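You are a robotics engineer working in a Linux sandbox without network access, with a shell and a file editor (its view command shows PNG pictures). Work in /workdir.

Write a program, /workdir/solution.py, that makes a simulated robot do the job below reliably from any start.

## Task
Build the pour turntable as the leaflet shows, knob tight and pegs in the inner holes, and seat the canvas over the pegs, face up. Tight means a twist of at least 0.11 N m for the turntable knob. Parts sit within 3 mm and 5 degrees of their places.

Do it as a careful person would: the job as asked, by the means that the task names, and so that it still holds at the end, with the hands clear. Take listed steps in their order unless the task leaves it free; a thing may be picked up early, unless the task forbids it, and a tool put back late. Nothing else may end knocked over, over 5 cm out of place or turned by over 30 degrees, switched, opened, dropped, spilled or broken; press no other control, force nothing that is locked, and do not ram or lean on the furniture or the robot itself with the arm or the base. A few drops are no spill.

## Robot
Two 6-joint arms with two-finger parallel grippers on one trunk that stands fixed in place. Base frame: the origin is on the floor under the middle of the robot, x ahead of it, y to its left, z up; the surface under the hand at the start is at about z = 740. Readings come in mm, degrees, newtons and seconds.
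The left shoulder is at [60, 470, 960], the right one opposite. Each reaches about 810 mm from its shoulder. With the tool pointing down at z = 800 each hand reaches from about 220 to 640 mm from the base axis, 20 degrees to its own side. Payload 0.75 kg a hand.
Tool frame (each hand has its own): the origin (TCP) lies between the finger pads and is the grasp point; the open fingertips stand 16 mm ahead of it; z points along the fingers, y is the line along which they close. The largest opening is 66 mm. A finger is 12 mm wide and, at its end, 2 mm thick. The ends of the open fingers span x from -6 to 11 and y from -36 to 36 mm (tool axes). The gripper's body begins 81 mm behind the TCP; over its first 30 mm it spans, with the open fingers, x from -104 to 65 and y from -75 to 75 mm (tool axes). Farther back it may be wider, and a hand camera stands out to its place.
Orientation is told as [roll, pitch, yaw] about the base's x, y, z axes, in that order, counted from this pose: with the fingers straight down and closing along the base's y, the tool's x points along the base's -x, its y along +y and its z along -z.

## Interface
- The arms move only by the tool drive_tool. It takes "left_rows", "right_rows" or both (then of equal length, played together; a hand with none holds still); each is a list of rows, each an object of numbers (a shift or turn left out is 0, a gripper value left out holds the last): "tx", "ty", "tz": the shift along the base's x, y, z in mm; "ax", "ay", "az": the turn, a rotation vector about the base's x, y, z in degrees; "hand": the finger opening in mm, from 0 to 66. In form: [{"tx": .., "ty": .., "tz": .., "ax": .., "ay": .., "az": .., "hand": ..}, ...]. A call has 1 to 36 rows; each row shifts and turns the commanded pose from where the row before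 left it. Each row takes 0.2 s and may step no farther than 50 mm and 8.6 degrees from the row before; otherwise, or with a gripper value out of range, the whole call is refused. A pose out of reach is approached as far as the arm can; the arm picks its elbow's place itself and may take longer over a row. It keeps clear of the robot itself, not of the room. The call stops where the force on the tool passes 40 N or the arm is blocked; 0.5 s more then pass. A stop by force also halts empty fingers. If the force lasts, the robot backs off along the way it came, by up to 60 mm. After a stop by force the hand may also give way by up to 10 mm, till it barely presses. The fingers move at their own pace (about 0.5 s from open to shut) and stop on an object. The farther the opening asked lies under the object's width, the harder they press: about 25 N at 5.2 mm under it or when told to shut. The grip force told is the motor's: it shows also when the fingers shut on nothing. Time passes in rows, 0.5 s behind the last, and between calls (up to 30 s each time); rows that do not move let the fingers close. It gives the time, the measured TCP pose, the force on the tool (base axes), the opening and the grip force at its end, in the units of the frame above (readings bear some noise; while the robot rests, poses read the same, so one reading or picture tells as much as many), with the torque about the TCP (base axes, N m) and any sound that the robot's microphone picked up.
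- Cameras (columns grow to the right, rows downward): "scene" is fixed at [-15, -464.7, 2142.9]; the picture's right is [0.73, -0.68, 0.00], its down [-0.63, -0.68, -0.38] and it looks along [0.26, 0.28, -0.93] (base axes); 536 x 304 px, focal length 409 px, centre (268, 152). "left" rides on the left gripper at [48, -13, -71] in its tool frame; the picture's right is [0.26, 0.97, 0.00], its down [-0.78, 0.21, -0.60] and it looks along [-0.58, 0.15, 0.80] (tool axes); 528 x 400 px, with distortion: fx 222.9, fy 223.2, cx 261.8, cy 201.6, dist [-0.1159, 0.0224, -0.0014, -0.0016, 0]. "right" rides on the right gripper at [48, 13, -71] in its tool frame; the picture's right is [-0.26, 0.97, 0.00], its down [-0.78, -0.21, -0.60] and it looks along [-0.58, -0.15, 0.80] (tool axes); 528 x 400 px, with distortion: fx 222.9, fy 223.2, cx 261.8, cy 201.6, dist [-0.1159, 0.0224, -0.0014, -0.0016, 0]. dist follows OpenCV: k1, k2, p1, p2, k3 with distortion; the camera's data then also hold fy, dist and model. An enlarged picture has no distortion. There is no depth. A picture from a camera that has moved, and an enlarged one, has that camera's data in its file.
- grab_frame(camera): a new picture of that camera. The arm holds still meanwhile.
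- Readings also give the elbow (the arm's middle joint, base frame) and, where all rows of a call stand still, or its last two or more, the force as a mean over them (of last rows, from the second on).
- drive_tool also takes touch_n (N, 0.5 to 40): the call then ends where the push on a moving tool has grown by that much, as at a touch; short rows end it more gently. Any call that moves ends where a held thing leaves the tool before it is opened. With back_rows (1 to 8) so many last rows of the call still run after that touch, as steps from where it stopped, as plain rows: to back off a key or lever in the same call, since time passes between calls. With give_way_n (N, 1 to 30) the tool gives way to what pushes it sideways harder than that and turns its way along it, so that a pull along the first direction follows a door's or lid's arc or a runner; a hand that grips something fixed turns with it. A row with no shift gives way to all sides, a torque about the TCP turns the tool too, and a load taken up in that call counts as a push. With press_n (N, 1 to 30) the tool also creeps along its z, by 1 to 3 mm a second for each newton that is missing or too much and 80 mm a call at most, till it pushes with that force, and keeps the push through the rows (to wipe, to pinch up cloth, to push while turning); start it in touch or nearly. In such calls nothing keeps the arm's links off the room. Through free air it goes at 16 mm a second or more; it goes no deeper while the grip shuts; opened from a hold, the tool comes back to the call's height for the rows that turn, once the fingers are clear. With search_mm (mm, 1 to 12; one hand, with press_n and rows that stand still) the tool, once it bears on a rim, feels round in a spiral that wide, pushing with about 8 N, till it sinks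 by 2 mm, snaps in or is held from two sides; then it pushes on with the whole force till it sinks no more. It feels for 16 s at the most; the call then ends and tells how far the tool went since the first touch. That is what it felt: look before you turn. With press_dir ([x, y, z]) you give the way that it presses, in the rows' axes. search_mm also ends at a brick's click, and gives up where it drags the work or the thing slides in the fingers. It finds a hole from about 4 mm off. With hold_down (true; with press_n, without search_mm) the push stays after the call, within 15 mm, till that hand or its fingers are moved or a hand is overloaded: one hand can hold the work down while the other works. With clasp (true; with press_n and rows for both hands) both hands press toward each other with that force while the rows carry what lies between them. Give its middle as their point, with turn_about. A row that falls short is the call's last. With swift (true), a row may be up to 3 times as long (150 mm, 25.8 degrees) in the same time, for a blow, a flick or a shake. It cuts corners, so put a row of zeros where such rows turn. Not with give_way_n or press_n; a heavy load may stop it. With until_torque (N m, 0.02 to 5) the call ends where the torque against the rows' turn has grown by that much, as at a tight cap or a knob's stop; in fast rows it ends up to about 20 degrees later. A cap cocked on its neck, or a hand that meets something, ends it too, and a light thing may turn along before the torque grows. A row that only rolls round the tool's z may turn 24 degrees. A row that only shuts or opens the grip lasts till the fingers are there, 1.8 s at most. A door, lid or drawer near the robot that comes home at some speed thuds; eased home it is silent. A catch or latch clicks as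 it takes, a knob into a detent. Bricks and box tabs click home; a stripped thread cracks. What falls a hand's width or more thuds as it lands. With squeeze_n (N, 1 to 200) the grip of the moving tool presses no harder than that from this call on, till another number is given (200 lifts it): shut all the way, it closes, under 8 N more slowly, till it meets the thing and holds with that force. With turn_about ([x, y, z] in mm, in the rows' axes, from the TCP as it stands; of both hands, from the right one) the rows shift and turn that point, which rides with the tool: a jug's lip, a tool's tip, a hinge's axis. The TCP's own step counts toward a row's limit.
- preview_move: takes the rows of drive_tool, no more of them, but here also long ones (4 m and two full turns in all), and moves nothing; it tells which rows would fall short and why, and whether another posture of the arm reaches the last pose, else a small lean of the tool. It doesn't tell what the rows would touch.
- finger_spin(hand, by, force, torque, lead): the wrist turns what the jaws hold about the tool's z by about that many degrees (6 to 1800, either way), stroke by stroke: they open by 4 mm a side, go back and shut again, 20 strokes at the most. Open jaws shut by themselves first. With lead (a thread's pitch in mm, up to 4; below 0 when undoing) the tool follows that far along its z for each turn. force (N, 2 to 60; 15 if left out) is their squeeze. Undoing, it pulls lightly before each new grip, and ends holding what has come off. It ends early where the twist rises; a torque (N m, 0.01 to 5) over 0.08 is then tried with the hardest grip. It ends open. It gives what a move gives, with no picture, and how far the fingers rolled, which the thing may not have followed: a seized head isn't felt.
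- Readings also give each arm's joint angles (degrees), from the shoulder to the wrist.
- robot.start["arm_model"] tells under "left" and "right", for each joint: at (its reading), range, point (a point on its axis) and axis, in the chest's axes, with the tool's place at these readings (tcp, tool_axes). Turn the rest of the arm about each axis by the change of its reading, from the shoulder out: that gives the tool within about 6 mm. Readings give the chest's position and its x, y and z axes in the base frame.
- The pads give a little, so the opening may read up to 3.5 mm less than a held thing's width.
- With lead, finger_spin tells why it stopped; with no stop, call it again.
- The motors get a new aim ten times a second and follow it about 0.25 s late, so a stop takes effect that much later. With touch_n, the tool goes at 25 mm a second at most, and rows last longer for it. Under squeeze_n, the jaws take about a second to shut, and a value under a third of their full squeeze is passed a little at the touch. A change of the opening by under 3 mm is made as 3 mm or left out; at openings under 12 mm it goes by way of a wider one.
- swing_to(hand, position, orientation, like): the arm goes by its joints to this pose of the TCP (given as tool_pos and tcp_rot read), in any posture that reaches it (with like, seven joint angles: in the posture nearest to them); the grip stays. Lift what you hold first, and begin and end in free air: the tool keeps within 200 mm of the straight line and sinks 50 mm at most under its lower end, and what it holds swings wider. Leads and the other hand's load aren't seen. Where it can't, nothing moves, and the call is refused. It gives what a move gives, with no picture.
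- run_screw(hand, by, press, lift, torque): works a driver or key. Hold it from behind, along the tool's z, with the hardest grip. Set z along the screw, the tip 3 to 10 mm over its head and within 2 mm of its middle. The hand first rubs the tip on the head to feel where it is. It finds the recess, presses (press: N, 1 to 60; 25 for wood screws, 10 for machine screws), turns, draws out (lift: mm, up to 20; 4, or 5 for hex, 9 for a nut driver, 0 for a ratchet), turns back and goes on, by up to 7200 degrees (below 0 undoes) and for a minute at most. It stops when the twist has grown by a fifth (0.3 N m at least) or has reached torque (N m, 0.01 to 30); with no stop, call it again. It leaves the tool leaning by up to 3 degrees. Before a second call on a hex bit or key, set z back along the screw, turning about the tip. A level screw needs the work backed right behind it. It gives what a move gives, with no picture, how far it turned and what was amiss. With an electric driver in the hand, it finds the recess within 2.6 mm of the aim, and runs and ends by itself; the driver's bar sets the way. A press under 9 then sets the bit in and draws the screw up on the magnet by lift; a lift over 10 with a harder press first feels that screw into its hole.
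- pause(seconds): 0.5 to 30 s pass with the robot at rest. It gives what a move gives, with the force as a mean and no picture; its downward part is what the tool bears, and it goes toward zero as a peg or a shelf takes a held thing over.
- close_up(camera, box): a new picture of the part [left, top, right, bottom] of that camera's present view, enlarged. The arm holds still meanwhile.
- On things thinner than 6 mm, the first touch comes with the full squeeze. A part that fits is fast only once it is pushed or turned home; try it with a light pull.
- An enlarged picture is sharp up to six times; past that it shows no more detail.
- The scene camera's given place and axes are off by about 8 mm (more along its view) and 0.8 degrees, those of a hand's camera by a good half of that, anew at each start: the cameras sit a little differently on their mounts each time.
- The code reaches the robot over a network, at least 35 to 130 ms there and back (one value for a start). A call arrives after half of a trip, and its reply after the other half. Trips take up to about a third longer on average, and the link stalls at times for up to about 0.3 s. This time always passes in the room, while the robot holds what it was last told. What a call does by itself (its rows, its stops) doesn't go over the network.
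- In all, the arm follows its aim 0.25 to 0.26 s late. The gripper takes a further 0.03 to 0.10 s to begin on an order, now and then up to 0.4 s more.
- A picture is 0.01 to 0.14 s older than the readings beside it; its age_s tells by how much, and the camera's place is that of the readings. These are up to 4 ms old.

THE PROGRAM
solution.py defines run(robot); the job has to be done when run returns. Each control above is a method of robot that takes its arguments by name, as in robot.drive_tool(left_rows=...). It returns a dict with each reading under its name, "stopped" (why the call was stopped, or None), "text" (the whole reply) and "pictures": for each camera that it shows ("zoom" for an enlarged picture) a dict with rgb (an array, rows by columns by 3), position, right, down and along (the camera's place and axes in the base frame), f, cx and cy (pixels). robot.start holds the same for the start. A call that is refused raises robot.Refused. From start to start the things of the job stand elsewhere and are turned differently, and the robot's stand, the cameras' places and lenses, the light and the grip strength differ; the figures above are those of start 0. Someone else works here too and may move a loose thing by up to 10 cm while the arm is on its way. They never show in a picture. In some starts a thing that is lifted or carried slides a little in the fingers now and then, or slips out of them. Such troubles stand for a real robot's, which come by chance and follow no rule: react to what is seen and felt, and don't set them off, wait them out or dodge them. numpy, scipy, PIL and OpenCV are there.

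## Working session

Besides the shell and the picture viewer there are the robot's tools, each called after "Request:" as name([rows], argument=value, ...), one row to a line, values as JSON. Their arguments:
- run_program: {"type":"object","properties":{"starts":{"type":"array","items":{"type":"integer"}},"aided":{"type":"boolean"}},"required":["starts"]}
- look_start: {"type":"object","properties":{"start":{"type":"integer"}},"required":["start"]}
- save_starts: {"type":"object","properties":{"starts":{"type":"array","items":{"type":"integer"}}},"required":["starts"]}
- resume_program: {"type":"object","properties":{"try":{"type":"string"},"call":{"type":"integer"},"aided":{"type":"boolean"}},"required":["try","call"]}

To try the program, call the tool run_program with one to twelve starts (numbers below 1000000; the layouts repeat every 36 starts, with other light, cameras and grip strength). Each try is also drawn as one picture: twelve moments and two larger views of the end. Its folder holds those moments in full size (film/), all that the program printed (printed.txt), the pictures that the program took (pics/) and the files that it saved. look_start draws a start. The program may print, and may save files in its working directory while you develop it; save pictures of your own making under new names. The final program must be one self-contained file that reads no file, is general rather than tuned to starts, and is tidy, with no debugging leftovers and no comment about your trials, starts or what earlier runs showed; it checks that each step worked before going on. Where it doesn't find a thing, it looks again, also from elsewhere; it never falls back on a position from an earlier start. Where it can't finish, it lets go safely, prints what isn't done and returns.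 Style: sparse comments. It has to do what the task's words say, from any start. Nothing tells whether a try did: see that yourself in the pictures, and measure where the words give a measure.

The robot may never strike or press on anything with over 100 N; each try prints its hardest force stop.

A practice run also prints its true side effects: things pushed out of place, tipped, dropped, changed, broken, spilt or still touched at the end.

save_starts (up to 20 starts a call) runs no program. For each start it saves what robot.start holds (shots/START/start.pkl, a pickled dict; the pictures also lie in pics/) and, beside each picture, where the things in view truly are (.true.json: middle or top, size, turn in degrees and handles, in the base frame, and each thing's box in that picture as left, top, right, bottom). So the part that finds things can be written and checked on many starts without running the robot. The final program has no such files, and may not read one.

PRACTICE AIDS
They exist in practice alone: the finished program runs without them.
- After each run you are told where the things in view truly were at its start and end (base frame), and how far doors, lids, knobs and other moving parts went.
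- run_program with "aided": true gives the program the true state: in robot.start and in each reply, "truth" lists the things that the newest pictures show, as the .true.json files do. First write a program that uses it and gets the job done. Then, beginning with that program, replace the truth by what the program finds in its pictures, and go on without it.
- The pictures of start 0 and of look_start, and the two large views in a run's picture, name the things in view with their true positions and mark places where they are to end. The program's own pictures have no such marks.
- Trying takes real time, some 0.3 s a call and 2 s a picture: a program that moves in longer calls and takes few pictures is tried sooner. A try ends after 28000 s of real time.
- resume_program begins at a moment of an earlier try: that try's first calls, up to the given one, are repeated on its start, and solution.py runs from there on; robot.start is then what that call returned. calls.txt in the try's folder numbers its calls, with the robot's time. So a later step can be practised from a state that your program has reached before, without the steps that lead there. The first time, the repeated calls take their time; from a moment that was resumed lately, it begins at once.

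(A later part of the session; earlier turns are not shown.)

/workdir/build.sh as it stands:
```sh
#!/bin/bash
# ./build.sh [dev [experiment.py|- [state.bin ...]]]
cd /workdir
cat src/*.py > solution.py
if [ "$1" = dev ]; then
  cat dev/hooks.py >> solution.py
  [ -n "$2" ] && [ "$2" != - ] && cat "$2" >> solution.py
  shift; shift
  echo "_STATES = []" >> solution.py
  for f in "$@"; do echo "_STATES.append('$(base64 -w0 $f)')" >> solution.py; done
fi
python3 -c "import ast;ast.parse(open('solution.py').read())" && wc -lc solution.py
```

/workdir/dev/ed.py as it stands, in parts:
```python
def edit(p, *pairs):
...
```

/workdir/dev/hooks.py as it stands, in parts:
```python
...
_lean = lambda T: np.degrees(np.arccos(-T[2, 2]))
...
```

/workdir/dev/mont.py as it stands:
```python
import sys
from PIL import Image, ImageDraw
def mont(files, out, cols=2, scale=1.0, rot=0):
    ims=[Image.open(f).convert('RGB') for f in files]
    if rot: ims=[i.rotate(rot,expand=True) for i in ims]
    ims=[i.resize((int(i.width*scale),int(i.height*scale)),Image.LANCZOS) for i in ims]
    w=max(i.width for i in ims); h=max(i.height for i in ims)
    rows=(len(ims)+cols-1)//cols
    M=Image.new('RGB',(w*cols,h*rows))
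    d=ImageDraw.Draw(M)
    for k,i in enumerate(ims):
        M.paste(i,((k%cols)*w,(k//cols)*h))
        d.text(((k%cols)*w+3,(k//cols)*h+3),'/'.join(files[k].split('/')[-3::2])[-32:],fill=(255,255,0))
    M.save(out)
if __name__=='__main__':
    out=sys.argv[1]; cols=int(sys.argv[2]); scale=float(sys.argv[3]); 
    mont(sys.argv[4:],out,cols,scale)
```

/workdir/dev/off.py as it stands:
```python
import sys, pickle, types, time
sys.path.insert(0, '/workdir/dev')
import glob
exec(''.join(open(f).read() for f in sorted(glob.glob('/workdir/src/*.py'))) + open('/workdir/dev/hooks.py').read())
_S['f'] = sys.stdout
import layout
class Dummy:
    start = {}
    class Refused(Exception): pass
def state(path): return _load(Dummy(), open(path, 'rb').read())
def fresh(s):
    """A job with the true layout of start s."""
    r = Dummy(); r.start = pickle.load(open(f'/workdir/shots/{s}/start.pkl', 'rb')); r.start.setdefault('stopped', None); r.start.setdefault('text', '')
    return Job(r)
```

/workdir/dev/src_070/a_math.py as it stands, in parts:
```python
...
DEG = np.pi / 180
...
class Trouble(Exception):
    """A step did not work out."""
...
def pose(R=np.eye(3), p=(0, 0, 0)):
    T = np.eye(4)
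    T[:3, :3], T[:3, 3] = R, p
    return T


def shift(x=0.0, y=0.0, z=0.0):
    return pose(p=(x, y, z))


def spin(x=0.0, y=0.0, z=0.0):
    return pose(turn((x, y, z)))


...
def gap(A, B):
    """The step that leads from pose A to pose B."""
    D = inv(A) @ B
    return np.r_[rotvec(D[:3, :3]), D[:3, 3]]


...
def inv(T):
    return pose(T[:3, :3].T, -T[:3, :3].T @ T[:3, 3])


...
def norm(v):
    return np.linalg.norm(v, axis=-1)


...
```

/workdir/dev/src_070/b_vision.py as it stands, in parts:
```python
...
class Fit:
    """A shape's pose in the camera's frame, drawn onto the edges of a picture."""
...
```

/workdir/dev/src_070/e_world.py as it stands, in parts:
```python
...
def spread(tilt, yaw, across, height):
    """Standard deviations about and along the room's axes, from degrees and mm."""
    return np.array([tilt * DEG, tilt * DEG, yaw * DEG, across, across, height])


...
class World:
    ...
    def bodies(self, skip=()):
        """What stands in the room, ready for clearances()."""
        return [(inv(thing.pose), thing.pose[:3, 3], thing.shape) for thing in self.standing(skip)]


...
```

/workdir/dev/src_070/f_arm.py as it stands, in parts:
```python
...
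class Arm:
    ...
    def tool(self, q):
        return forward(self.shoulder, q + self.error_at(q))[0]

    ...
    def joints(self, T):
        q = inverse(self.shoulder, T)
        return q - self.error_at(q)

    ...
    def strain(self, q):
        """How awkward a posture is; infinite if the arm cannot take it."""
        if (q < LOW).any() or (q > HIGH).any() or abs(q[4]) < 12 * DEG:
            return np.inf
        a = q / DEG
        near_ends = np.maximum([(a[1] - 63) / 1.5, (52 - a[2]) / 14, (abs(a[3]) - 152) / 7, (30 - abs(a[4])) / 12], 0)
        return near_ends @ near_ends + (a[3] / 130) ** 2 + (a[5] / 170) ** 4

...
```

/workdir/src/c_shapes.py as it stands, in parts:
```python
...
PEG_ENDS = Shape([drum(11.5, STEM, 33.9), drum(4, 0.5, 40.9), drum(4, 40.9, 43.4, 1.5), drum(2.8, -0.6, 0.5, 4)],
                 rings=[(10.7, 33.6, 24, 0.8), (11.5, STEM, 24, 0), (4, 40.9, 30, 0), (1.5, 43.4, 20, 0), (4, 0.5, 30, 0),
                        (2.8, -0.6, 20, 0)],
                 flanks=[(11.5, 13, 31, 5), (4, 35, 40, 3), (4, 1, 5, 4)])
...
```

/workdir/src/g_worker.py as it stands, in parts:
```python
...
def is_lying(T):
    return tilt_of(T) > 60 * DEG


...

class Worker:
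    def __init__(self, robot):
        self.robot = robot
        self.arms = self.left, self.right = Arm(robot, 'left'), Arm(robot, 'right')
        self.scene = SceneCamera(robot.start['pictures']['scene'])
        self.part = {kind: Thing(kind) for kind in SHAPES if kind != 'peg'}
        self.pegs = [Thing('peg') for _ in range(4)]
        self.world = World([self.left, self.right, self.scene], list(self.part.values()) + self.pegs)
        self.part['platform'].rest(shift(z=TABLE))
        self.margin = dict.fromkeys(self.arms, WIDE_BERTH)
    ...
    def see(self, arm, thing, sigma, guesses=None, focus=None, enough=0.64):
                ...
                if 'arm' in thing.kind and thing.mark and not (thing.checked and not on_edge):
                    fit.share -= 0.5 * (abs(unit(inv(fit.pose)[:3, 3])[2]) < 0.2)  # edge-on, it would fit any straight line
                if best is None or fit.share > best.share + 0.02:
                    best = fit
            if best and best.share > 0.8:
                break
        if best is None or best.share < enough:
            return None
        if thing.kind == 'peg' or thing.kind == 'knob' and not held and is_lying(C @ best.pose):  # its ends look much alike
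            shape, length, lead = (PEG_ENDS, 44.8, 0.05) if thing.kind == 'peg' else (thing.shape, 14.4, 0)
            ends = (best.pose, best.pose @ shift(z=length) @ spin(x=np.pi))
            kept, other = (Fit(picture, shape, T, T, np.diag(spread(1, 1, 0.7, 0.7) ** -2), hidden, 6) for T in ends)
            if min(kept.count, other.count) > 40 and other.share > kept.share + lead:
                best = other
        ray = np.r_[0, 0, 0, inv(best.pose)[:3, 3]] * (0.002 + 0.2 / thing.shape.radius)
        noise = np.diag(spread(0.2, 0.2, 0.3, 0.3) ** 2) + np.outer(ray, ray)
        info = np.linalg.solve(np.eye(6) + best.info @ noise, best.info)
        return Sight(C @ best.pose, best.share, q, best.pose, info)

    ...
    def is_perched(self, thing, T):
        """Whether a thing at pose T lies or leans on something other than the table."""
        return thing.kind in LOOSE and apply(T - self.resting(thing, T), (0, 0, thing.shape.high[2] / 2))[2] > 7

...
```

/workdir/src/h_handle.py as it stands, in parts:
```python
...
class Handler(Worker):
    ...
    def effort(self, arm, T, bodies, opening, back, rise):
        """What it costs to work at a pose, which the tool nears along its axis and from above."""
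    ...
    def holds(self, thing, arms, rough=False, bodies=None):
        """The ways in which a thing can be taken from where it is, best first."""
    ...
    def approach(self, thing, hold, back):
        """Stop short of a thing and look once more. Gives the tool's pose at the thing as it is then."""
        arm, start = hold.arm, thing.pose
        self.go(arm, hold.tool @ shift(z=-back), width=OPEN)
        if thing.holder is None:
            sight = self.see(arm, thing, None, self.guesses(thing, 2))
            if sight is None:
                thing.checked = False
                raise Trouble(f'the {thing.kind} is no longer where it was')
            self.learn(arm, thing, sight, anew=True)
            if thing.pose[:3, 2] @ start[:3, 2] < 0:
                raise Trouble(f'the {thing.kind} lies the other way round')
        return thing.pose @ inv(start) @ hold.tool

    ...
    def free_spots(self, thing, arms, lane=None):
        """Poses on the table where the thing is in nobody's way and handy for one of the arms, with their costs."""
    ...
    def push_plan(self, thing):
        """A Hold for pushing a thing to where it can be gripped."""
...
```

```bash
cd /workdir && python3 - <<'E'
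exec(open('/workdir/dev/ed.py').read())
s=open('src/g_worker.py').read()
a=s.index("        if thing.kind == 'peg' or thing.kind == 'knob' and not held"); b=s.index("        ray = np.r_[0, 0, 0, inv(best.pose)")
s=s[:a]+"""        shape, moves = look_alikes(thing, C @ best.pose, held)
        if moves:
            prior = np.diag(spread(1, 4, 0.7, 0.7) ** -2)
            kept, *others = (Fit(picture, shape, T, T, prior, hidden, 6) for T in best.pose @ np.array([np.eye(4), *moves]))
            other = max(others, key=lambda fit: fit.share)
            if min(kept.count, other.count) > 40 and other.share > kept.share + 0.04:
                best = other
"""+s[b:]
open('src/g_worker.py','w').write(s)
edit('src/g_worker.py', """class Worker:
""", """def look_alikes(thing, T, held):
    \"\"\"A shape that tells a thing at pose T from other poses with nearly the same outline, and the moves to those.\"\"\"
    if thing.kind == 'peg' and is_lying(T):
        return PEG_ENDS, [shift(z=44.8) @ spin(x=np.pi)]
    if thing.kind == 'knob' and is_lying(T) and not held:
        return thing.shape, [shift(z=14.4) @ spin(x=np.pi)]
    return thing.shape, [spin(z=a * DEG) for a in range(10, 90, 10) if thing.kind == 'hub' and not held]


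class Worker:
""", "[spin(z=a * DEG) for a in range(10, 90, 10) if thing.kind == 'hub' and not held]", "[spin(z=a * DEG) for a in range(-40, 41, 10) if a and thing.kind == 'hub' and not held]")
edit('src/h_handle.py', """            if thing.pose[:3, 2] @ start[:3, 2] < 0:
                raise Trouble(f'the {thing.kind} lies the other way round')""", """            if norm(gap(start, thing.pose)[:3]) > 20 * DEG:
                raise Trouble(f'the {thing.kind} is turned otherwise than it seemed')""")
E
grep -B7 -A3 "did not get down" runs/072_start204/log.txt | cut -c1-200; grep -h "see . knob" runs/0[4-7]*/log.txt | grep -cE "tilt [0-9.]+/(8|9)[0-9]"; grep -h "TROUBLE" runs/06[189]*/log.txt | sed 's/.*TROUBLE //' | sort | uniq -c | sort -rn; grep -n "def gap" -A5 src/a_math.py; grep -n "def rotvec" -A8 src/a_math.py
```

```text
 302  inspect blue arm
 304   see r blue arm share 0.89 n 285 d 209 off 1.9 err [-3.   1.1 -1.6] yaw 0.3 tilt 0.6/0
 304   learn blue arm [ 387.7 -425.6  739.9] err [-2.3  1.4 -0.1] yaw 0.3 tilt 0.0/0
 304  plan blue arm right cost 3.2 lean 0 open 38 q [ 11.  23. 125.   2.  32.  90.] -> [419. -50. 807.] q [ 47.  45.  66.   2.  69. -42.]
 306  see r blue arm share 0.85 n 227 d 155 off 1.1 err [-1.5  1.9 -0.6] yaw 0.3 tilt 0.1/0
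 306  learn blue arm [ 388.6 -425.   739.9] err [-1.4  2.  -0.1] yaw 0.3 tilt 0.0/0
 314  creep -> 9.2 n 6 entry: lat 0.5 0.5 2.0 ang 0.9 F0 3.4 after: maxlat 2.0 maxFxy 6.5 maxF 0.0 end F 2.3 5.9 11.6
 315  TROUBLE the hand did not get down to the blue arm
 315  inspect blue arm
 318   swing right
 319   see r blue arm share 0.46 n 291 d 206 off 21.3 FAILED
11
      4 the peg cannot be reached
      2 the knob cannot be reached
      1 there is no way to bring the knob to its place
      1 the silver arm is no longer where it was
      1 the knob is no longer where it was
      1 the hand did not get down to the peg
      1 the fingers did not get hold of the silver arm
      1 the fingers did not get hold of the bearing
      1 the collar is no longer where it was
      1 the blue arm is no longer where it was
52:def gap(A, B):
53-    """The step that leads from pose A to pose B."""
54-    D = inv(A) @ B
55-    return np.r_[rotvec(D[:3, :3]), D[:3, 3]]
56-
57-
30:def rotvec(R):
31-    return Rotation.from_matrix(R).as_rotvec()
32-
33-
34-def pose(R=np.eye(3), p=(0, 0, 0)):
35-    T = np.eye(4)
36-    T[:3, :3], T[:3, 3] = R, p
37-    return T
38-
```

```bash
cd /workdir && awk 'length>130' src/*.py | wc -l && ./build.sh dev && df -h /workdir | tail -1
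```

```text
0
  2693 140016 solution.py
/dev/vda        252G   20G   62G  25% /
```

Request:
run_program(starts=[200,1100,1101,1102,1103,1104,1105,1106,1107,1108,1109,1110], aided=true)

```text
start 200: the program ran to its end; ended at 1269 s after 977 calls; force stops 0; side effects: none; picture: runs/073_start200/film.png
truly, at the start (base frame, mm): turntable base middle [454.0, -48.0, 790.0], turned -98.0 degrees; thrust bearing middle [427.0, -384.0, 746.0], turned 42.0 degrees; turntable hub middle [422.0, -280.0, 756.0], turned -90.0 degrees; blue turntable arm middle [239.0, -355.0, 746.0], turned -97.0 degrees; silver turntable arm middle [326.0, -348.0, 746.0], turned -97.0 degrees; brass collar middle [290.0, -124.0, 746.0], turned 94.0 degrees; canvas peg middle [334.0, 433.0, 762.0], turned 63.0 degrees; canvas peg middle [250.0, 409.0, 762.0], turned -29.0 degrees; canvas peg middle [271.0, 238.0, 762.0], turned 94.0 degrees; canvas peg middle [307.0, -42.0, 762.0], turned -49.0 degrees; class canvas middle [415.0, 260.0, 793.0], turned -90.0 degrees; turntable knob middle [466.0, -178.0, 747.0], turned 115.0 degrees; turntable leaflet middle [666.0, -113.0, 873.0], turned -91.0 degrees
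truly, at the end (base frame, mm): turntable base middle [415.0, -55.0, 790.0], turned -91.0 degrees; thrust bearing middle [415.0, -55.0, 775.0], turned 31.0 degrees; turntable hub middle [415.0, -54.0, 797.0], turned -141.0 degrees; blue turntable arm middle [415.0, -54.0, 813.0], turned 130.0 degrees; silver turntable arm middle [415.0, -54.0, 813.0], turned 40.0 degrees; brass collar middle [415.0, -55.0, 825.0], turned 76.0 degrees; canvas peg middle [355.0, 16.0, 830.0], turned -51.0 degrees; canvas peg middle [486.0, 5.0, 831.0], turned 20.0 degrees; canvas peg middle [345.0, -113.0, 830.0], turned 51.0 degrees; canvas peg middle [475.0, -125.0, 830.0], turned 78.0 degrees; class canvas middle [416.0, -55.0, 852.0], turned -95.0 degrees
Trying again: the knob has tilted in the fingers.
The turntable is built and the canvas is seated.

start 1100: the program ran to its end; ended at 1328 s after 991 calls; force stops 0; side effects: none; picture: runs/073_start1100/film.png
truly, at the start (base frame, mm): turntable base middle [454.0, -48.0, 790.0], turned -98.0 degrees; thrust bearing middle [427.0, -384.0, 746.0], turned 42.0 degrees; turntable hub middle [422.0, -280.0, 756.0], turned -90.0 degrees; blue turntable arm middle [239.0, -355.0, 746.0], turned -97.0 degrees; silver turntable arm middle [326.0, -348.0, 746.0], turned -97.0 degrees; brass collar middle [290.0, -124.0, 746.0], turned 94.0 degrees; canvas peg middle [334.0, 433.0, 762.0], turned 63.0 degrees; canvas peg middle [250.0, 409.0, 762.0], turned -29.0 degrees; canvas peg middle [271.0, 238.0, 762.0], turned 94.0 degrees; canvas peg middle [307.0, -42.0, 762.0], turned -49.0 degrees; class canvas middle [415.0, 260.0, 793.0], turned -90.0 degrees; turntable knob middle [466.0, -178.0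, 747.0], turned 115.0 degrees; turntable leaflet middle [666.0, -113.0, 873.0], turned -91.0 degrees
truly, at the end (base frame, mm): turntable base middle [428.0, -62.0, 790.0], turned -85.0 degrees; turntable hub middle [428.0, -62.0, 797.0], turned 34.0 degrees; blue turntable arm middle [428.0, -63.0, 813.0], turned -54.0 degrees; silver turntable arm middle [428.0, -63.0, 813.0], turned -146.0 degrees; canvas peg middle [483.0, -138.0, 830.0], turned 128.0 degrees; canvas peg middle [352.0, -114.0, 830.0], turned -168.0 degrees; canvas peg middle [374.0, 12.0, 830.0], turned 103.0 degrees; class canvas middle [428.0, -63.0, 852.0], turned -100.0 degrees; turntable knob middle [428.0, -62.0, 839.0], turned 131.0 degrees
The turntable is built and the canvas is seated.

start 1101: the program ran to its end; ended at 1183 s after 920 calls; force stops 0; side effects: none; picture: runs/073_start1101/film.png
truly, at the start (base frame, mm): turntable base middle [557.0, -82.0, 790.0], turned 91.0 degrees; thrust bearing middle [494.0, -532.0, 746.0], turned 70.0 degrees; turntable hub middle [545.0, -308.0, 756.0], turned -76.0 degrees; blue turntable arm middle [311.0, -428.0, 746.0], turned -89.0 degrees; silver turntable arm middle [350.0, -439.0, 746.0], turned -89.0 degrees; brass collar middle [258.0, -463.0, 746.0], turned -159.0 degrees; canvas peg middle [322.0, 336.0, 762.0], turned -178.0 degrees; canvas peg middle [346.0, 176.0, 751.0], turned 91.0 degrees; canvas peg middle [285.0, 135.0, 767.0], turned -90.0 degrees; canvas peg middle [352.0, -149.0, 762.0], turned 73.0 degrees; class canvas middle [465.0, 160.0, 793.0], turned -90.0 degrees; turntable knob middle [557.0, -538.0, 747.0], turned -116.0 degrees
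truly, at the end (base frame, mm): turntable base middle [461.0, -117.0, 790.0], turned 46.0 degrees; turntable hub middle [461.0, -116.0, 797.0], turned -49.0 degrees; blue turntable arm middle [461.0, -117.0, 813.0], turned -47.0 degrees; canvas peg middle [399.0, -50.0, 830.0], turned 74.0 degrees; canvas peg middle [392.0, -177.0, 830.0], turned -7.0 degrees; canvas peg middle [531.0, -56.0, 830.0], turned -110.0 degrees; canvas peg middle [524.0, -184.0, 830.0], turned -116.0 degrees; class canvas middle [461.0, -117.0, 852.0], turned -93.0 degrees
Trying again: the knob has tilted in the fingers.
The turntable is built and the canvas is seated.

start 1102: the program ran to its end; ended at 1428 s after 1017 calls; force stops 0; side effects: none; picture: runs/073_start1102/film.png
truly, at the start (base frame, mm): turntable base middle [390.0, -27.0, 790.0], turned 7.0 degrees; thrust bearing middle [703.0, -388.0, 746.0], turned 10.0 degrees; turntable hub middle [501.0, -278.0, 756.0], turned -82.0 degrees; blue turntable arm middle [260.0, -434.0, 746.0], turned -95.0 degrees; silver turntable arm middle [343.0, -344.0, 746.0], turned -91.0 degrees; brass collar middle [444.0, -451.0, 746.0], turned -11.0 degrees; canvas peg middle [279.0, 351.0, 762.0], turned -92.0 degrees; canvas peg middle [331.0, 277.0, 762.0], turned 147.0 degrees; canvas peg middle [359.0, 198.0, 751.0], turned -94.0 degrees; canvas peg middle [248.0, -125.0, 762.0], turned -37.0 degrees; class canvas middle [465.0, 210.0, 793.0], turned -90.0 degrees; turntable knob middle [457.0, -560.0, 747.0], turned -11.0 degrees
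truly, at the end (base frame, mm): turntable base middle [388.0, -54.0, 790.0], turned 11.0 degrees; turntable hub middle [388.0, -55.0, 797.0], turned 18.0 degrees; blue turntable arm middle [388.0, -55.0, 813.0], turned 110.0 degrees; silver turntable arm middle [389.0, -55.0, 813.0], turned 19.0 degrees; canvas peg middle [301.0, -84.0, 830.0], turned -75.0 degrees; canvas peg middle [420.0, -142.0, 831.0], turned 153.0 degrees; canvas peg middle [357.0, 32.0, 830.0], turned 125.0 degrees; class canvas middle [388.0, -56.0, 852.0], turned -116.0 degrees
The turntable is built and the canvas is seated.

start 1103: the program ran to its end; ended at 1275 s after 937 calls; force stops 0; side effects: none; picture: runs/073_start1103/film.png
truly, at the start (base frame, mm): turntable base middle [590.0, 23.0, 790.0], turned 6.0 degrees; thrust bearing middle [567.0, -398.0, 746.0], turned -138.0 degrees; turntable hub middle [576.0, -195.0, 756.0], turned -22.0 degrees; blue turntable arm middle [342.0, -380.0, 746.0], turned -82.0 degrees; silver turntable arm middle [431.0, -352.0, 746.0], turned -90.0 degrees; brass collar middle [393.0, -140.0, 746.0], turned 150.0 degrees; canvas peg middle [331.0, 440.0, 762.0], turned -91.0 degrees; canvas peg middle [335.0, 285.0, 767.0], turned -90.0 degrees; canvas peg middle [335.0, 235.0, 767.0], turned -90.0 degrees; canvas peg middle [364.0, 89.0, 762.0], turned 125.0 degrees; class canvas middle [515.0, 260.0, 793.0], turned -90.0 degrees; turntable knob middle [705.0, -274.0, 747.0], turned 144.0 degrees
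truly, at the end (base frame, mm): turntable base middle [366.0, -28.0, 790.0], turned 31.0 degrees; turntable hub middle [366.0, -28.0, 797.0], turned -45.0 degrees; blue turntable arm middle [366.0, -28.0, 813.0], turned 134.0 degrees; silver turntable arm middle [366.0, -28.0, 813.0], turned -137.0 degrees; brass collar middle [365.0, -28.0, 825.0], turned 68.0 degrees; canvas peg middle [301.0, 38.0, 830.0], turned -139.0 degrees; canvas peg middle [433.0, 34.0, 830.0], turned -165.0 degrees; canvas peg middle [298.0, -92.0, 830.0], turned 51.0 degrees; canvas peg middle [431.0, -95.0, 830.0], turned 80.0 degrees; class canvas middle [367.0, -28.0, 852.0], turned -91.0 degrees
Trying again: the blue arm cannot be made out in the fingers.
The turntable is built and the canvas is seated.

start 1104: the program ran to its end; ended at 1374 s after 1084 calls; force stops 0; side effects: none; picture: runs/073_start1104/film.png
truly, at the start (base frame, mm): turntable base middle [516.0, 42.0, 790.0], turned 176.0 degrees; thrust bearing middle [594.0, -480.0, 746.0], turned 127.0 degrees; turntable hub middle [637.0, -180.0, 756.0], turned -7.0 degrees; blue turntable arm middle [390.0, -427.0, 746.0], turned 102.0 degrees; silver turntable arm middle [485.0, -263.0, 746.0], turned -96.0 degrees; brass collar middle [617.0, -290.0, 746.0], turned -43.0 degrees; canvas peg middle [434.0, 437.0, 762.0], turned -113.0 degrees; canvas peg middle [443.0, 301.0, 751.0], turned -168.0 degrees; canvas peg middle [437.0, 256.0, 751.0], turned 91.0 degrees; canvas peg middle [398.0, -42.0, 762.0], turned 80.0 degrees; class canvas middle [565.0, 260.0, 793.0], turned -90.0 degrees; turntable knob middle [713.0, -313.0, 747.0], turned 127.0 degrees
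truly, at the end (base frame, mm): turntable base middle [429.0, -55.0, 790.0], turned 177.0 degrees; turntable hub middle [429.0, -55.0, 797.0], turned 29.0 degrees; blue turntable arm middle [429.0, -55.0, 813.0], turned -61.0 degrees; silver turntable arm middle [429.0, -55.0, 813.0], turned -149.0 degrees; canvas peg middle [383.0, 26.0, 831.0], turned -173.0 degrees; canvas peg middle [508.0, -8.0, 830.0], turned -85.0 degrees; canvas peg middle [349.0, -102.0, 830.0], turned -172.0 degrees; canvas peg middle [474.0, -135.0, 830.0], turned 108.0 degrees; class canvas middle [430.0, -56.0, 852.0], turned -106.0 degrees
Trying again: the peg cannot be reached.
The turntable is built and the canvas is seated.

start 1105: the program ran to its end; ended at 1437 s after 1107 calls; force stops 0; side effects: none; picture: runs/073_start1105/film.png
truly, at the start (base frame, mm): turntable base middle [491.0, -18.0, 790.0], turned 178.0 degrees; thrust bearing middle [511.0, -434.0, 746.0], turned -120.0 degrees; turntable hub middle [671.0, -123.0, 756.0], turned -4.0 degrees; blue turntable arm middle [377.0, -372.0, 746.0], turned -99.0 degrees; silver turntable arm middle [438.0, -487.0, 746.0], turned 88.0 degrees; brass collar middle [555.0, -294.0, 746.0], turned -31.0 degrees; canvas peg middle [490.0, 349.0, 762.0], turned 119.0 degrees; canvas peg middle [429.0, 282.0, 751.0], turned -96.0 degrees; canvas peg middle [385.0, 185.0, 767.0], turned -90.0 degrees; canvas peg middle [627.0, 78.0, 762.0], turned -171.0 degrees; class canvas middle [565.0, 210.0, 793.0], turned -90.0 degrees; turntable knob middle [580.0, -573.0, 747.0], turned 128.0 degrees
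truly, at the end (base frame, mm): turntable base middle [426.0, -85.0, 790.0], turned -167.0 degrees; turntable hub middle [426.0, -85.0, 797.0], turned -148.0 degrees; blue turntable arm middle [426.0, -85.0, 813.0], turned 122.0 degrees; silver turntable arm middle [426.0, -85.0, 813.0], turned -147.0 degrees; canvas peg middle [503.0, -34.0, 830.0], turned 47.0 degrees; canvas peg middle [475.0, -163.0, 830.0], turned 155.0 degrees; canvas peg middle [377.0, -6.0, 831.0], turned 107.0 degrees; canvas peg middle [349.0, -135.0, 831.0], turned 137.0 degrees; class canvas middle [426.0, -84.0, 852.0], turned -102.0 degrees
Trying again: the knob has tilted in the fingers.
Trying again: the peg cannot be reached.
The turntable is built and the canvas is seated.

start 1106: the program ran to its end; ended at 1194 s after 885 calls; force stops 0; side effects: none; picture: runs/073_start1106/film.png
truly, at the start (base frame, mm): turntable base middle [552.0, 43.0, 790.0], turned -27.0 degrees; thrust bearing middle [557.0, -152.0, 746.0], turned 112.0 degrees; turntable hub middle [687.0, -204.0, 756.0], turned 13.0 degrees; blue turntable arm middle [319.0, -242.0, 746.0], turned -98.0 degrees; silver turntable arm middle [419.0, -354.0, 746.0], turned 94.0 degrees; brass collar middle [355.0, -54.0, 746.0], turned 53.0 degrees; canvas peg middle [368.0, 507.0, 762.0], turned -117.0 degrees; canvas peg middle [343.0, 447.0, 762.0], turned -145.0 degrees; canvas peg middle [399.0, 289.0, 751.0], turned -87.0 degrees; canvas peg middle [337.0, 89.0, 762.0], turned -165.0 degrees; class canvas middle [515.0, 310.0, 793.0], turned -90.0 degrees; turntable knob middle [630.0, -460.0, 747.0], turned 35.0 degrees; turntable leaflet middle [786.0, 130.0, 873.0], turned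 -86.0 degrees
truly, at the end (base frame, mm): turntable base middle [446.0, -79.0, 790.0], turned -43.0 degrees; turntable hub middle [446.0, -79.0, 797.0], turned 58.0 degrees; blue turntable arm middle [446.0, -78.0, 813.0], turned -121.0 degrees; silver turntable arm middle [446.0, -78.0, 813.0], turned -32.0 degrees; canvas peg middle [368.0, -30.0, 830.0], turned -91.0 degrees; canvas peg middle [493.0, 1.0, 830.0], turned -121.0 degrees; canvas peg middle [398.0, -157.0, 830.0], turned -135.0 degrees; class canvas middle [447.0, -79.0, 852.0], turned -76.0 degrees
The turntable is built and the canvas is seated.

start 1107: the program ran to its end; ended at 3328 s after 1358 calls; force stops 0; side effects: none; picture: runs/073_start1107/film.png
truly, at the start (base frame, mm): turntable base middle [445.0, 5.0, 790.0], turned 42.0 degrees; thrust bearing middle [501.0, -395.0, 746.0], turned 31.0 degrees; turntable hub middle [548.0, -204.0, 756.0], turned 26.0 degrees; blue turntable arm middle [298.0, -439.0, 746.0], turned -83.0 degrees; silver turntable arm middle [390.0, -365.0, 746.0], turned -85.0 degrees; brass collar middle [541.0, -319.0, 746.0], turned -12.0 degrees; canvas peg middle [386.0, 449.0, 762.0], turned -13.0 degrees; canvas peg middle [316.0, 268.0, 762.0], turned -2.0 degrees; canvas peg middle [260.0, 103.0, 762.0], turned 154.0 degrees; canvas peg middle [257.0, -37.0, 762.0], turned 67.0 degrees; class canvas middle [465.0, 260.0, 793.0], turned -90.0 degrees; turntable knob middle [550.0, -476.0, 747.0], turned 168.0 degrees
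truly, at the end (base frame, mm): turntable base middle [475.0, 54.0, 790.0], turned 150.0 degrees; turntable hub middle [474.0, 53.0, 797.0], turned 120.0 degrees; blue turntable arm middle [474.0, 54.0, 813.0], turned 120.0 degrees; silver turntable arm middle [474.0, 54.0, 813.0], turned 29.0 degrees; canvas peg middle [386.0, 449.0, 762.0], turned -13.0 degrees; canvas peg middle [316.0, 268.0, 762.0], turned -2.0 degrees; canvas peg middle [260.0, 103.0, 762.0], turned 154.0 degrees; canvas peg middle [257.0, -37.0, 762.0], turned 67.0 degrees; class canvas middle [465.0, 260.0, 793.0], turned -90.0 degrees; turntable knob middle [550.0, -476.0, 747.0], turned 168.0 degrees
Trying again: the hub slipped out of the fingers.
Trying again: the collar slipped out of the fingers.
Trying again: there is no way to bring the collar to its place.
Trying again: there is no way to bring the collar to its place.
Trying again: there is no way to bring the collar to its place.
Trying again: there is no way to bring the collar to its place.
Stopped: there is no way to bring the collar to its place. Not done: fitting the collar, tightening the knob, setting the pegs, seating the canvas.

start 1108: the program ran to its end; ended at 1120 s after 897 calls; force stops 0; side effects: none; picture: runs/073_start1108/film.png
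truly, at the start (base frame, mm): turntable base middle [473.0, 9.0, 790.0], turned -90.0 degrees; thrust bearing middle [530.0, -199.0, 746.0], turned 143.0 degrees; turntable hub middle [639.0, -126.0, 756.0], turned -177.0 degrees; blue turntable arm middle [446.0, -359.0, 746.0], turned 51.0 degrees; silver turntable arm middle [697.0, -517.0, 746.0], turned -28.0 degrees; brass collar middle [521.0, -111.0, 746.0], turned 113.0 degrees; canvas peg middle [404.0, 387.0, 762.0], turned 100.0 degrees; canvas peg middle [385.0, 235.0, 767.0], turned -90.0 degrees; canvas peg middle [431.0, 212.0, 762.0], turned -85.0 degrees; canvas peg middle [352.0, -70.0, 762.0], turned -36.0 degrees; class canvas middle [565.0, 210.0, 793.0], turned -90.0 degrees; turntable knob middle [684.0, -322.0, 747.0], turned -95.0 degrees
truly, at the end (base frame, mm): turntable base middle [410.0, -77.0, 790.0], turned -78.0 degrees; thrust bearing middle [410.0, -77.0, 775.0], turned 151.0 degrees; turntable hub middle [411.0, -77.0, 797.0], turned -63.0 degrees; blue turntable arm middle [411.0, -78.0, 813.0], turned 119.0 degrees; silver turntable arm middle [411.0, -77.0, 813.0], turned 27.0 degrees; brass collar middle [411.0, -78.0, 825.0], turned 128.0 degrees; canvas peg middle [366.0, 3.0, 830.0], turned 102.0 degrees; canvas peg middle [328.0, -118.0, 830.0], turned -87.0 degrees; canvas peg middle [494.0, -36.0, 830.0], turned -131.0 degrees; canvas peg middle [455.0, -158.0, 830.0], turned -9.0 degrees; class canvas middle [411.0, -78.0, 852.0], turned -107.0 degrees; turntable knob middle [410.0, -77.0, 839.0], turned 109.0 degrees
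The turntable is built and the canvas is seated.

start 1109: the program ran to its end; ended at 1073 s after 832 calls; force stops 0; side effects: none; picture: runs/073_start1109/film.png
truly, at the start (base frame, mm): turntable base middle [430.0, 16.0, 790.0], turned 21.0 degrees; thrust bearing middle [490.0, -144.0, 746.0], turned 36.0 degrees; turntable hub middle [483.0, -250.0, 756.0], turned -7.0 degrees; blue turntable arm middle [282.0, -378.0, 746.0], turned -113.0 degrees; silver turntable arm middle [405.0, -487.0, 746.0], turned -76.0 degrees; brass collar middle [579.0, -151.0, 746.0], turned 22.0 degrees; canvas peg middle [234.0, 390.0, 762.0], turned -16.0 degrees; canvas peg middle [235.0, 285.0, 767.0], turned -90.0 degrees; canvas peg middle [251.0, 20.0, 762.0], turned 0.0 degrees; canvas peg middle [256.0, -70.0, 762.0], turned -166.0 degrees; class canvas middle [415.0, 260.0, 793.0], turned -90.0 degrees; turntable knob middle [569.0, -374.0, 747.0], turned 156.0 degrees; turntable leaflet middle [732.0, -3.0, 873.0], turned -97.0 degrees
truly, at the end (base frame, mm): turntable base middle [407.0, -58.0, 790.0], turned -17.0 degrees; thrust bearing middle [406.0, -58.0, 775.0], turned 128.0 degrees; turntable hub middle [406.0, -58.0, 797.0], turned 43.0 degrees; blue turntable arm middle [406.0, -58.0, 813.0], turned -136.0 degrees; canvas peg middle [341.0, -122.0, 830.0], turned 145.0 degrees; canvas peg middle [344.0, 9.0, 831.0], turned 44.0 degrees; canvas peg middle [469.0, -126.0, 830.0], turned -49.0 degrees; class canvas middle [407.0, -58.0, 852.0], turned -92.0 degrees
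The turntable is built and the canvas is seated.

start 1110: the program ran to its end; ended at 1154 s after 858 calls; force stops 0; side effects: none; picture: runs/073_start1110/film.png
truly, at the start (base frame, mm): turntable base middle [426.0, 141.0, 790.0], turned 94.0 degrees; thrust bearing middle [523.0, -308.0, 746.0], turned 177.0 degrees; turntable hub middle [558.0, -176.0, 756.0], turned 62.0 degrees; blue turntable arm middle [262.0, -258.0, 746.0], turned -90.0 degrees; silver turntable arm middle [361.0, -314.0, 746.0], turned 85.0 degrees; brass collar middle [494.0, -72.0, 746.0], turned 100.0 degrees; canvas peg middle [298.0, 474.0, 762.0], turned 152.0 degrees; canvas peg middle [320.0, 391.0, 762.0], turned 65.0 degrees; canvas peg middle [285.0, 335.0, 767.0], turned -90.0 degrees; canvas peg middle [272.0, 145.0, 762.0], turned 4.0 degrees; class canvas middle [465.0, 360.0, 793.0], turned -90.0 degrees; turntable knob middle [396.0, -37.0, 747.0], turned 43.0 degrees
truly, at the end (base frame, mm): turntable base middle [366.0, -21.0, 790.0], turned 73.0 degrees; turntable hub middle [366.0, -20.0, 797.0], turned 100.0 degrees; blue turntable arm middle [365.0, -21.0, 813.0], turned 101.0 degrees; silver turntable arm middle [365.0, -21.0, 813.0], turned 10.0 degrees; canvas peg middle [383.0, -112.0, 830.0], turned 61.0 degrees; class canvas middle [365.0, -21.0, 852.0], turned -124.0 degrees
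Trying again: the knob is no longer where it was.
The turntable is built and the canvas is seated.
```

```bash
cd /workdir; for s in 200 1101 1105; do echo == $s; grep -B5 "knob has tilted" runs/073_start$s/log.txt | cut -c1-175; done; echo; grep -h -A1 -E "creep" runs/073*/log.txt | grep -E "see r knob.*moved" | cut -c1-150
```

```text
== 200
== 1101
== 1105

 527  see r knob share 0.88 n 93 d 111 off 0.5 err [ 2.4 -1.2  1.4] tilt 0.8/0 moved [-0.1  0.7  0.   0.5 -0.2 -0.1]
 414  see r knob share 0.84 n 93 d 105 off 0.1 err [7.8 2.9 2.5] tilt 0.3/1 moved [ 0.3  0.   0.   0.   0.  -0.1]
 463  see r knob share 0.84 n 97 d 105 off 0.2 err [7.3 3.6 2.4] tilt 0.5/1 moved [ 0.1 -0.1  0.   0.1 -0.  -0.2]
 403  see r knob share 0.86 n 98 d 100 off 0.1 err [-1.1 -2.5  2.2] tilt 0.4/0 moved [ 0.2  0.4 -0.  -0.1  0.1  0. ]
 543  see r knob share 0.82 n 99 d 98 off 0.1 err [ 3.3  3.  -0. ] tilt 0.2/0 moved [-0.1 -0.3 -0.   0.   0.1  0. ]
 485  see r knob share 0.90 n 88 d 99 off 0.2 err [ 0.2 -0.7  2.6] tilt 0.3/0 moved [ 0.3 -0.1 -0.   0.  -0.   0.1]
 491  see r knob share 0.87 n 88 d 99 off 0.4 err [-1.   0.6  2.4] tilt 0.8/0 moved [-0.7 -0.7 -0.  -0.3  0.2  0.1]
 431  see r knob share 0.86 n 100 d 92 off 0.2 err [-6.   2.6  2.8] tilt 0.2/0 moved [-0.3 -0.   0.  -0.1  0.   0.1]
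 505  see r knob share 0.85 n 98 d 99 off 1.1 err [6.4 2.  1.6] tilt 0.4/0 moved [-0.1 -0.5  0.  -1.1  0.1  0. ]
 421  see r knob share 0.93 n 85 d 96 off 0.3 err [-0.7  3.6  1.7] tilt 0.5/0 moved [ 0.  -0.6 -0.  -0.3  0.   0.1]
 485  see r knob share 0.89 n 98 d 95 off 0.4 err [0.4 0.5 1.9] tilt 0.2/0 moved [ 0.   0.1  0.  -0.3 -0.3  0.1]
 520  see r knob share 0.82 n 93 d 97 off 1.0 err [ 1.6 -1.   1.8] tilt 0.8/0 moved [ 0.2  0.6 -0.   0.9 -0.5  0.1]
```

```bash
cd /workdir && awk '/attempt.*collar/{p=1} p' runs/073_start1107/log.txt | grep -v "plan collar none" | head -48 | cut -c1-165
```

```text
 362 attempt ('collar',) t=433 real=422
 362  plan collar right cost 6.2 lean 0 open 44 q [17. 47. 76.  0. 59.  2.] -> [392. -64. 819.] q [50. 42. 67.  0. 71.  8.]
 364  see r collar share 0.95 n 131 d 143 off 1.1 err [ 2.8  2.7 -0.1] tilt 0.1/0
 364  learn collar [ 543.8 -316.3  740. ] err [ 2.8  2.7 -0. ] tilt 0.0/0
 375  creep -> -1.0 n 9 entry: lat 0.6 1.6 1.2 ang 0.5 F0 2.7 after: maxlat 1.2 maxFxy 5.4 maxF 0.0 end F 2.3 3.4 1.6
 376  take width 23.3
 379  see r collar share 0.98 n 74 d 103 off 0.7 err [2.3 2.9 0.1] tilt 0.4/0 moved [-0.2 -0.6 -0.  -0.1 -0.   0.6]
 380  STOPPED stopped in row 4 (right hand): the held thing left the tool; the commanded pose is now the measured one
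 380  TEXT ['stopped in row 4 (right hand): the held thing left the tool; the commanded pose is now the measured one']
 380  inspect collar
 383   swing right
 384   see r collar share 0.82 n 104 d 154 off 13.0 err [ 2.3  2.7 -0.1] tilt 89.8/90
 384   learn collar [ 533.4 -307.6  753. ] err [1.8 2.4 1. ] tilt 89.9/90
 384  make_room collar
 384   slide_base [-22.5  39. ]
 384    plan base right cost 8.2 lean 26 open 28 q [51. 28. 98. -6. 30. 11.] -> [369. -25. 740.] q [ 57.  31.  93. -10.  33.  19.]
 386    see r base share 0.95 n 70 d 215 off 1.9 err [1.4 1.6 0.1] tilt 0.2/0
 386    learn base [391.3 -62.4 740. ] err [1.4 1.6 0. ] tilt 0.1/0
 397    creep -> 0.6 n 9 entry: lat 0.9 1.7 1.4 ang 0.3 F0 3.6 after: maxlat 1.4 maxFxy 5.6 maxF 0.0 end F 4.2 3.6 3.6
 398    take width 9.6
 405   see r blue arm share 0.80 n 242 d 235 off 2.4 err [1.1 0.7 0.4] yaw 0.6 tilt 0.3/0
 405  make_room -> True
 405  make_room collar
 405   slide_base [-22.5  39. ]
 405    plan base right cost 8.4 lean 18 open 28 q [52. 34. 84.  4. 45. -9.] -> [359.   7. 740.] q [57. 38. 78.  1. 48. -3.]
 407    see r base share 0.92 n 74 d 220 off 0.7 err [1.1 1.4 0.1] tilt 0.1/0
 407    learn base [381.  -31.6 740. ] err [1.1 1.4 0. ] tilt 0.0/0
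 418    creep -> 0.0 n 9 entry: lat 1.0 0.6 0.4 ang 0.2 F0 2.8 after: maxlat 0.4 maxFxy 7.9 maxF 0.0 end F 2.8 2.6 2.9
 419    take width 9.6
 426   see r blue arm share 0.81 n 243 d 235 off 2.5 err [1.5 0.9 0.7] yaw 0.4 tilt 0.4/0
 426  make_room -> True
 426  make_room collar
 426   slide_base [-22.5  39. ]
 426    plan base right cost 8.4 lean 18 open 28 q [56. 39. 76.  2. 49. -5.] -> [350.  42. 740.] q [60. 43. 68.  0. 52.  0.]
 428    see r base share 0.92 n 78 d 220 off 0.9 err [ 1.3  0.8 -0.1] tilt 0.1/0
 428    learn base [372.3   3.8 740. ] err [ 1.3  0.8 -0. ] tilt 0.0/0
 439    creep -> -0.2 n 9 entry: lat 0.5 3.2 2.4 ang 0.9 F0 3.5 after: maxlat 2.4 maxFxy 5.1 maxF 0.0 end F 2.5 2.6 3.0
 440    take width 9.5
 447   see r blue arm share 0.84 n 243 d 236 off 2.2 err [1.5 0.7 0.3] yaw 0.9 tilt 0.3/0
 447  make_room -> True
 447  make_room collar
 447   slide_base [45.  0.]
 447    plan base right cost 8.2 lean 26 open 28 q [ 56.  40.  76.  13.  41. -27.] -> [406.  40. 740.] q [ 52.  45.  66.  14.  47. -30.]
 449    see r base share 0.96 n 69 d 215 off 1.2 err [ 1.4  1.1 -0. ] tilt 0.2/0
 449    learn base [361.4  41.  740. ] err [1.4 1.1 0. ] tilt 0.1/0
 459    creep -> 0.5 n 8 entry: lat 1.9 0.7 1.1 ang 0.1 F0 4.2 after: maxlat 1.1 maxFxy 7.0 maxF 0.0 end F 4.6 4.8 4.1
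 460    take width 9.6
 467   see r blue arm share 0.87 n 222 d 234 off 2.6 err [1.1 0.9 0.5] yaw 0.9 tilt 0.1/0
```

```bash
cd /workdir && for s in 200 1101 1105; do echo == $s; grep -E "knob.*moved|take width" runs/073_start$s/log.txt | grep -B1 "knob" | cut -c1-150; done; ls runs/073_start1107/state*; awk '/attempt.*collar/{p=1} p' runs/073_start1107/log.txt | grep -E "plan collar" | cut -c1-150 | awk '{$1=""; print}' | sort | uniq -c | sort -rn | head -5
```

```text
== 200
 441  take width 33.0
 444  see r knob share 0.84 n 97 d 101 off 1.9 err [ 1.  -2.5  1.5] tilt 0.8/0 moved [ 0.1  0.7  0.   0.4 -0.4  1.9]
 448  see r knob share 0.87 n 98 d 101 off 0.4 err [ 1.2 -1.8  2.3] tilt 0.5/0 moved [-0.3 -0.3  0.   0.2 -0.2  0.3]
 464  see r knob share 0.77 n 99 d 101 off 1.1 err [ 1.5 -1.1  2.1] tilt 5.2/5 moved [ 2.6  4.7  0.1 -0.7  0.3  0. ]
 469  see r knob share 0.77 n 98 d 101 off 0.1 err [ 0.7 -2.   2.5] tilt 5.8/5 moved [-0.1 -0.1  0.   0.   0.   0.1]
 498  take width 32.3
 501  see r knob share 0.86 n 90 d 98 off 1.8 err [ 1.5 -1.9  2.1] tilt 0.5/0 moved [ 0.4  0.4 -0.   0.  -0.1  1.8]
 505  see r knob share 0.84 n 92 d 98 off 0.3 err [ 1.5 -0.9  2.9] tilt 0.4/1 moved [-0.3 -0.4  0.   0.1 -0.2  0.3]
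 520  see r knob share 0.82 n 93 d 97 off 1.0 err [ 1.6 -1.   1.8] tilt 0.8/0 moved [ 0.2  0.6 -0.   0.9 -0.5  0.1]
== 1101
 387  take width 32.8
 390  see r knob share 0.85 n 97 d 104 off 3.2 err [2.4 2.5 3.5] tilt 0.6/0 moved [-0.6 -0.5  0.   1.   0.   3.1]
 395  see r knob share 0.80 n 94 d 104 off 1.5 err [7.4 3.2 2.5] tilt 5.7/6 moved [-0.4 -5.1 -0.   1.5 -0.1 -0.2]
 399  see r knob share 0.79 n 95 d 105 off 0.1 err [7.5 3.3 2.3] tilt 0.7/1 moved [ 0.3 -0.5  0.   0.1  0.1 -0. ]
 414  see r knob share 0.84 n 93 d 105 off 0.1 err [7.8 2.9 2.5] tilt 0.3/1 moved [ 0.3  0.   0.   0.   0.  -0.1]
 419  see r knob share 0.82 n 93 d 105 off 0.1 err [2.5 3.1 3.9] tilt 6.0/6 moved [-0.  -0.2  0.   0.   0.   0.1]
 448  take width 32.5
 451  see r knob share 0.82 n 90 d 103 off 2.9 err [2.  2.6 2.5] tilt 0.9/0 moved [-0.7 -0.9  0.   0.2  0.1  2.9]
 456  see r knob share 0.80 n 98 d 105 off 2.2 err [7.8 3.7 2. ] tilt 2.1/2 moved [ 0.3 -1.8 -0.  -0.2  0.2 -2.1]
 463  see r knob share 0.84 n 97 d 105 off 0.2 err [7.3 3.6 2.4] tilt 0.5/1 moved [ 0.1 -0.1  0.   0.1 -0.  -0.2]
== 1105
 414  take width 32.9
 417  see r knob share 0.87 n 92 d 99 off 0.3 err [-2.7  2.6 -0.2] tilt 0.6/0 moved [-0.5 -0.2  0.  -0.   0.3  0.2]
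 422  see r knob share 0.88 n 92 d 99 off 0.3 err [-0.6 -0.4  2.8] tilt 0.5/1 moved [ 0.2  0.1  0.  -0.1  0.1  0.3]
 436  see r knob share 0.80 n 93 d 99 off 0.2 err [-1.1 -0.5  3.1] tilt 5.9/6 moved [-1.6 -5.8 -0.  -0.2 -0.1  0.1]
 440  see r knob share 0.83 n 93 d 99 off 0.1 err [-3.6  0.2  3.2] tilt 1.1/1 moved [-0.7 -0.8 -0.1  0.1 -0.  -0.1]
 469  take width 33.0
 472  see r knob share 0.87 n 90 d 99 off 2.1 err [-2.8  0.2  2.1] tilt 0.4/1 moved [-0.7 -0.4  0.  -0.1  0.2  2.1]
 476  see r knob share 0.88 n 89 d 99 off 0.2 err [-0.5 -0.2  3.1] tilt 0.3/1 moved [ 0.1  0.1  0.  -0.   0.1  0.2]
 491  see r knob share 0.87 n 88 d 99 off 0.4 err [-1.   0.6  2.4] tilt 0.8/0 moved [-0.7 -0.7 -0.  -0.3  0.2  0.1]
runs/073_start1107/state_0000.bin
runs/073_start1107/state_0046.bin
runs/073_start1107/state_0089.bin
runs/073_start1107/state_0160.bin
runs/073_start1107/state_0250.bin
runs/073_start1107/state_0306.bin
runs/073_start1107/state_0362.bin
runs/073_start1107/state_1358.bin
    440  plan collar none
      1  plan collar right cost 6.2 lean 0 open 44 q [17. 47. 76. 0. 59. 2.] -> [392. -64. 819.] q [50. 42. 67. 0. 71. 8.]
```

```bash
cd /workdir && python3 dev/mont.py dev/m.png 2 0.7 runs/073_start1107/ov/0384_collar.jpg $(ls runs/073_start1107/film/* | sed -n 8p)
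```

```text
(no output)
```

View /workdir/dev/m.png

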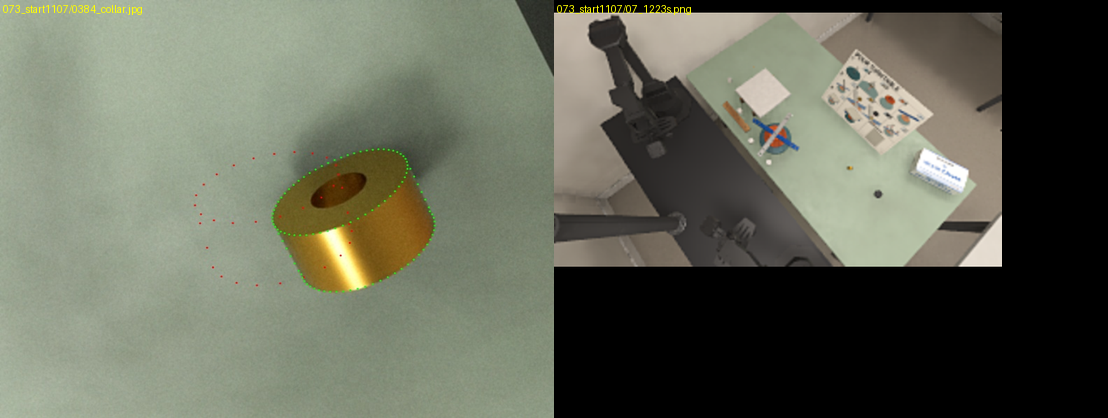

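```bash
cd /workdir && cat > dev/t75.py <<'E'
exec(open('/workdir/dev/off.py').read())
job = state('/workdir/runs/073_start1107/state_1358.bin')
c = job.part['collar']; print(c.pose.round(2), c.checked, c.middle, job.is_perched(c, c.pose))
for rough in (False, True):
    H = job.holds(c, job.arms, rough); print(rough, len(H))
    for h in H[:6]: print('  ', h.arm.name, round(h.cost, 1), h.width, h.opening, _lean(h.tool).round(), h.tool[:3, 3], (h.arm.joints(h.tool) / DEG).round())
S = job.free_spots(c, job.arms); print(len(S), sum(is_lying(T) for _, T in S), [round(s[0], 1) for s in S[::40]])
h = H[0]; rel = inv(c.pose) @ h.tool; bodies = job.world.bodies([c])
for cost, T in S[:400:40]: print(round(cost, 1), T[:3, 3], is_lying(T), job.effort(h.arm, T @ rel, bodies, h.opening, 45, 45), h.arm.strain(h.arm.joints(T @ rel)), (T @ rel)[:3, 3])
print(job.push_plan(c))
E
python3 dev/t75.py
```

```text
[[  -0.7   -0.     0.7  533.6]
 [   0.7   -0.     0.7 -308. ]
 [  -0.     1.     0.   753. ]
 [   0.     0.     0.     1. ]] True [ 538.  -303.9  753. ] False
False 67
   right 0.0 26 44 0.0 [ 542.  -300.2  761. ] [ 19.  46.  76.   0.  59. -24.]
   right 0.0 26 44 9.0 [ 541.  -301.1  762.3] [ 17.  42.  86.   6.  46. -29.]
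   right 0.0 26 44 12.0 [ 543.3 -299.   760.7] [ 21.  55.  60.  -4.  77. -21.]
   right 0.1 26 44 18.0 [ 539.8 -302.3  763.1] [ 16.  38.  95.  16.  33. -39.]
   right 0.5 26 44 26.0 [ 538.6 -303.3  763.5] [ 14.  36. 101.  34.  24. -58.]
   right 0.6 26 44 12.0 [ 534.2 -307.5  760.7] [ 16.  40.  91.   9.  40. 147.]
True 84
   right 0.0 26 44 0.0 [ 542.  -300.2  761. ] [ 19.  46.  76.   0.  59. -24.]
   right 0.0 26 44 9.0 [ 541.  -301.1  762.3] [ 17.  42.  86.   6.  46. -29.]
   right 0.0 26 44 12.0 [ 543.3 -299.   760.7] [ 21.  55.  60.  -4.  77. -21.]
   right 0.1 26 44 18.0 [ 539.8 -302.3  763.1] [ 16.  38.  95.  16.  33. -39.]
   right 0.5 26 44 26.0 [ 538.6 -303.3  763.5] [ 14.  36. 101.  34.  24. -58.]
   right 0.6 26 44 12.0 [ 534.2 -307.5  760.7] [ 16.  40.  91.   9.  40. 147.]
400 0 [np.float64(0.0), np.float64(0.1), np.float64(0.2), np.float64(0.3), np.float64(0.3), np.float64(0.4), np.float64(0.4), np.float64(0.5), np.float64(0.5), np.float64(0.6)]
0.0 [ 538. -306.  740.] False inf inf [ 538.  -298.   751.5]
0.1 [ 516. -350.  740.] False inf inf [ 509.1 -354.   751.5]
0.2 [ 450. -306.  740.] False inf inf [ 456.9 -310.   751.5]
0.3 [ 428. -350.  740.] False inf inf [ 428.  -342.   751.5]
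0.3 [ 406. -306.  740.] False inf inf [ 399.1 -310.   751.5]
0.4 [ 406. -394.  740.] False inf inf [ 412.9 -398.   751.5]
0.4 [ 362. -306.  740.] False inf inf [ 362.  -298.   751.5]
0.5 [ 362. -394.  740.] False inf inf [ 355.1 -398.   751.5]
0.5 [ 340. -350.  740.] False inf inf [ 346.9 -354.   751.5]
0.6 [ 560. -262.  740.] False inf inf [ 560.  -254.   751.5]
Hold(cost=np.float64(1.0553418947286488), arm=<__main__.Arm object at 0x7f43f7a7ca50>, tool=array([[  -0.9,    0.3,   -0.1,  574. ],
       [   0.3,    1. ,    0. , -315. ],
       [   0.1,    0. ,   -1. ,  759.9],
       [   0. ,    0. ,    0. ,    1. ]]), width=np.float64(13.0), opening=np.float64(13.0), goal=array([[  -0.7,   -0. ,    0.7,  495.4],
       [   0.7,   -0. ,    0.7, -296.3],
       [  -0. ,    1. ,    0. ,  753. ],
       [   0. ,    0. ,    0. ,    1. ]]))
```

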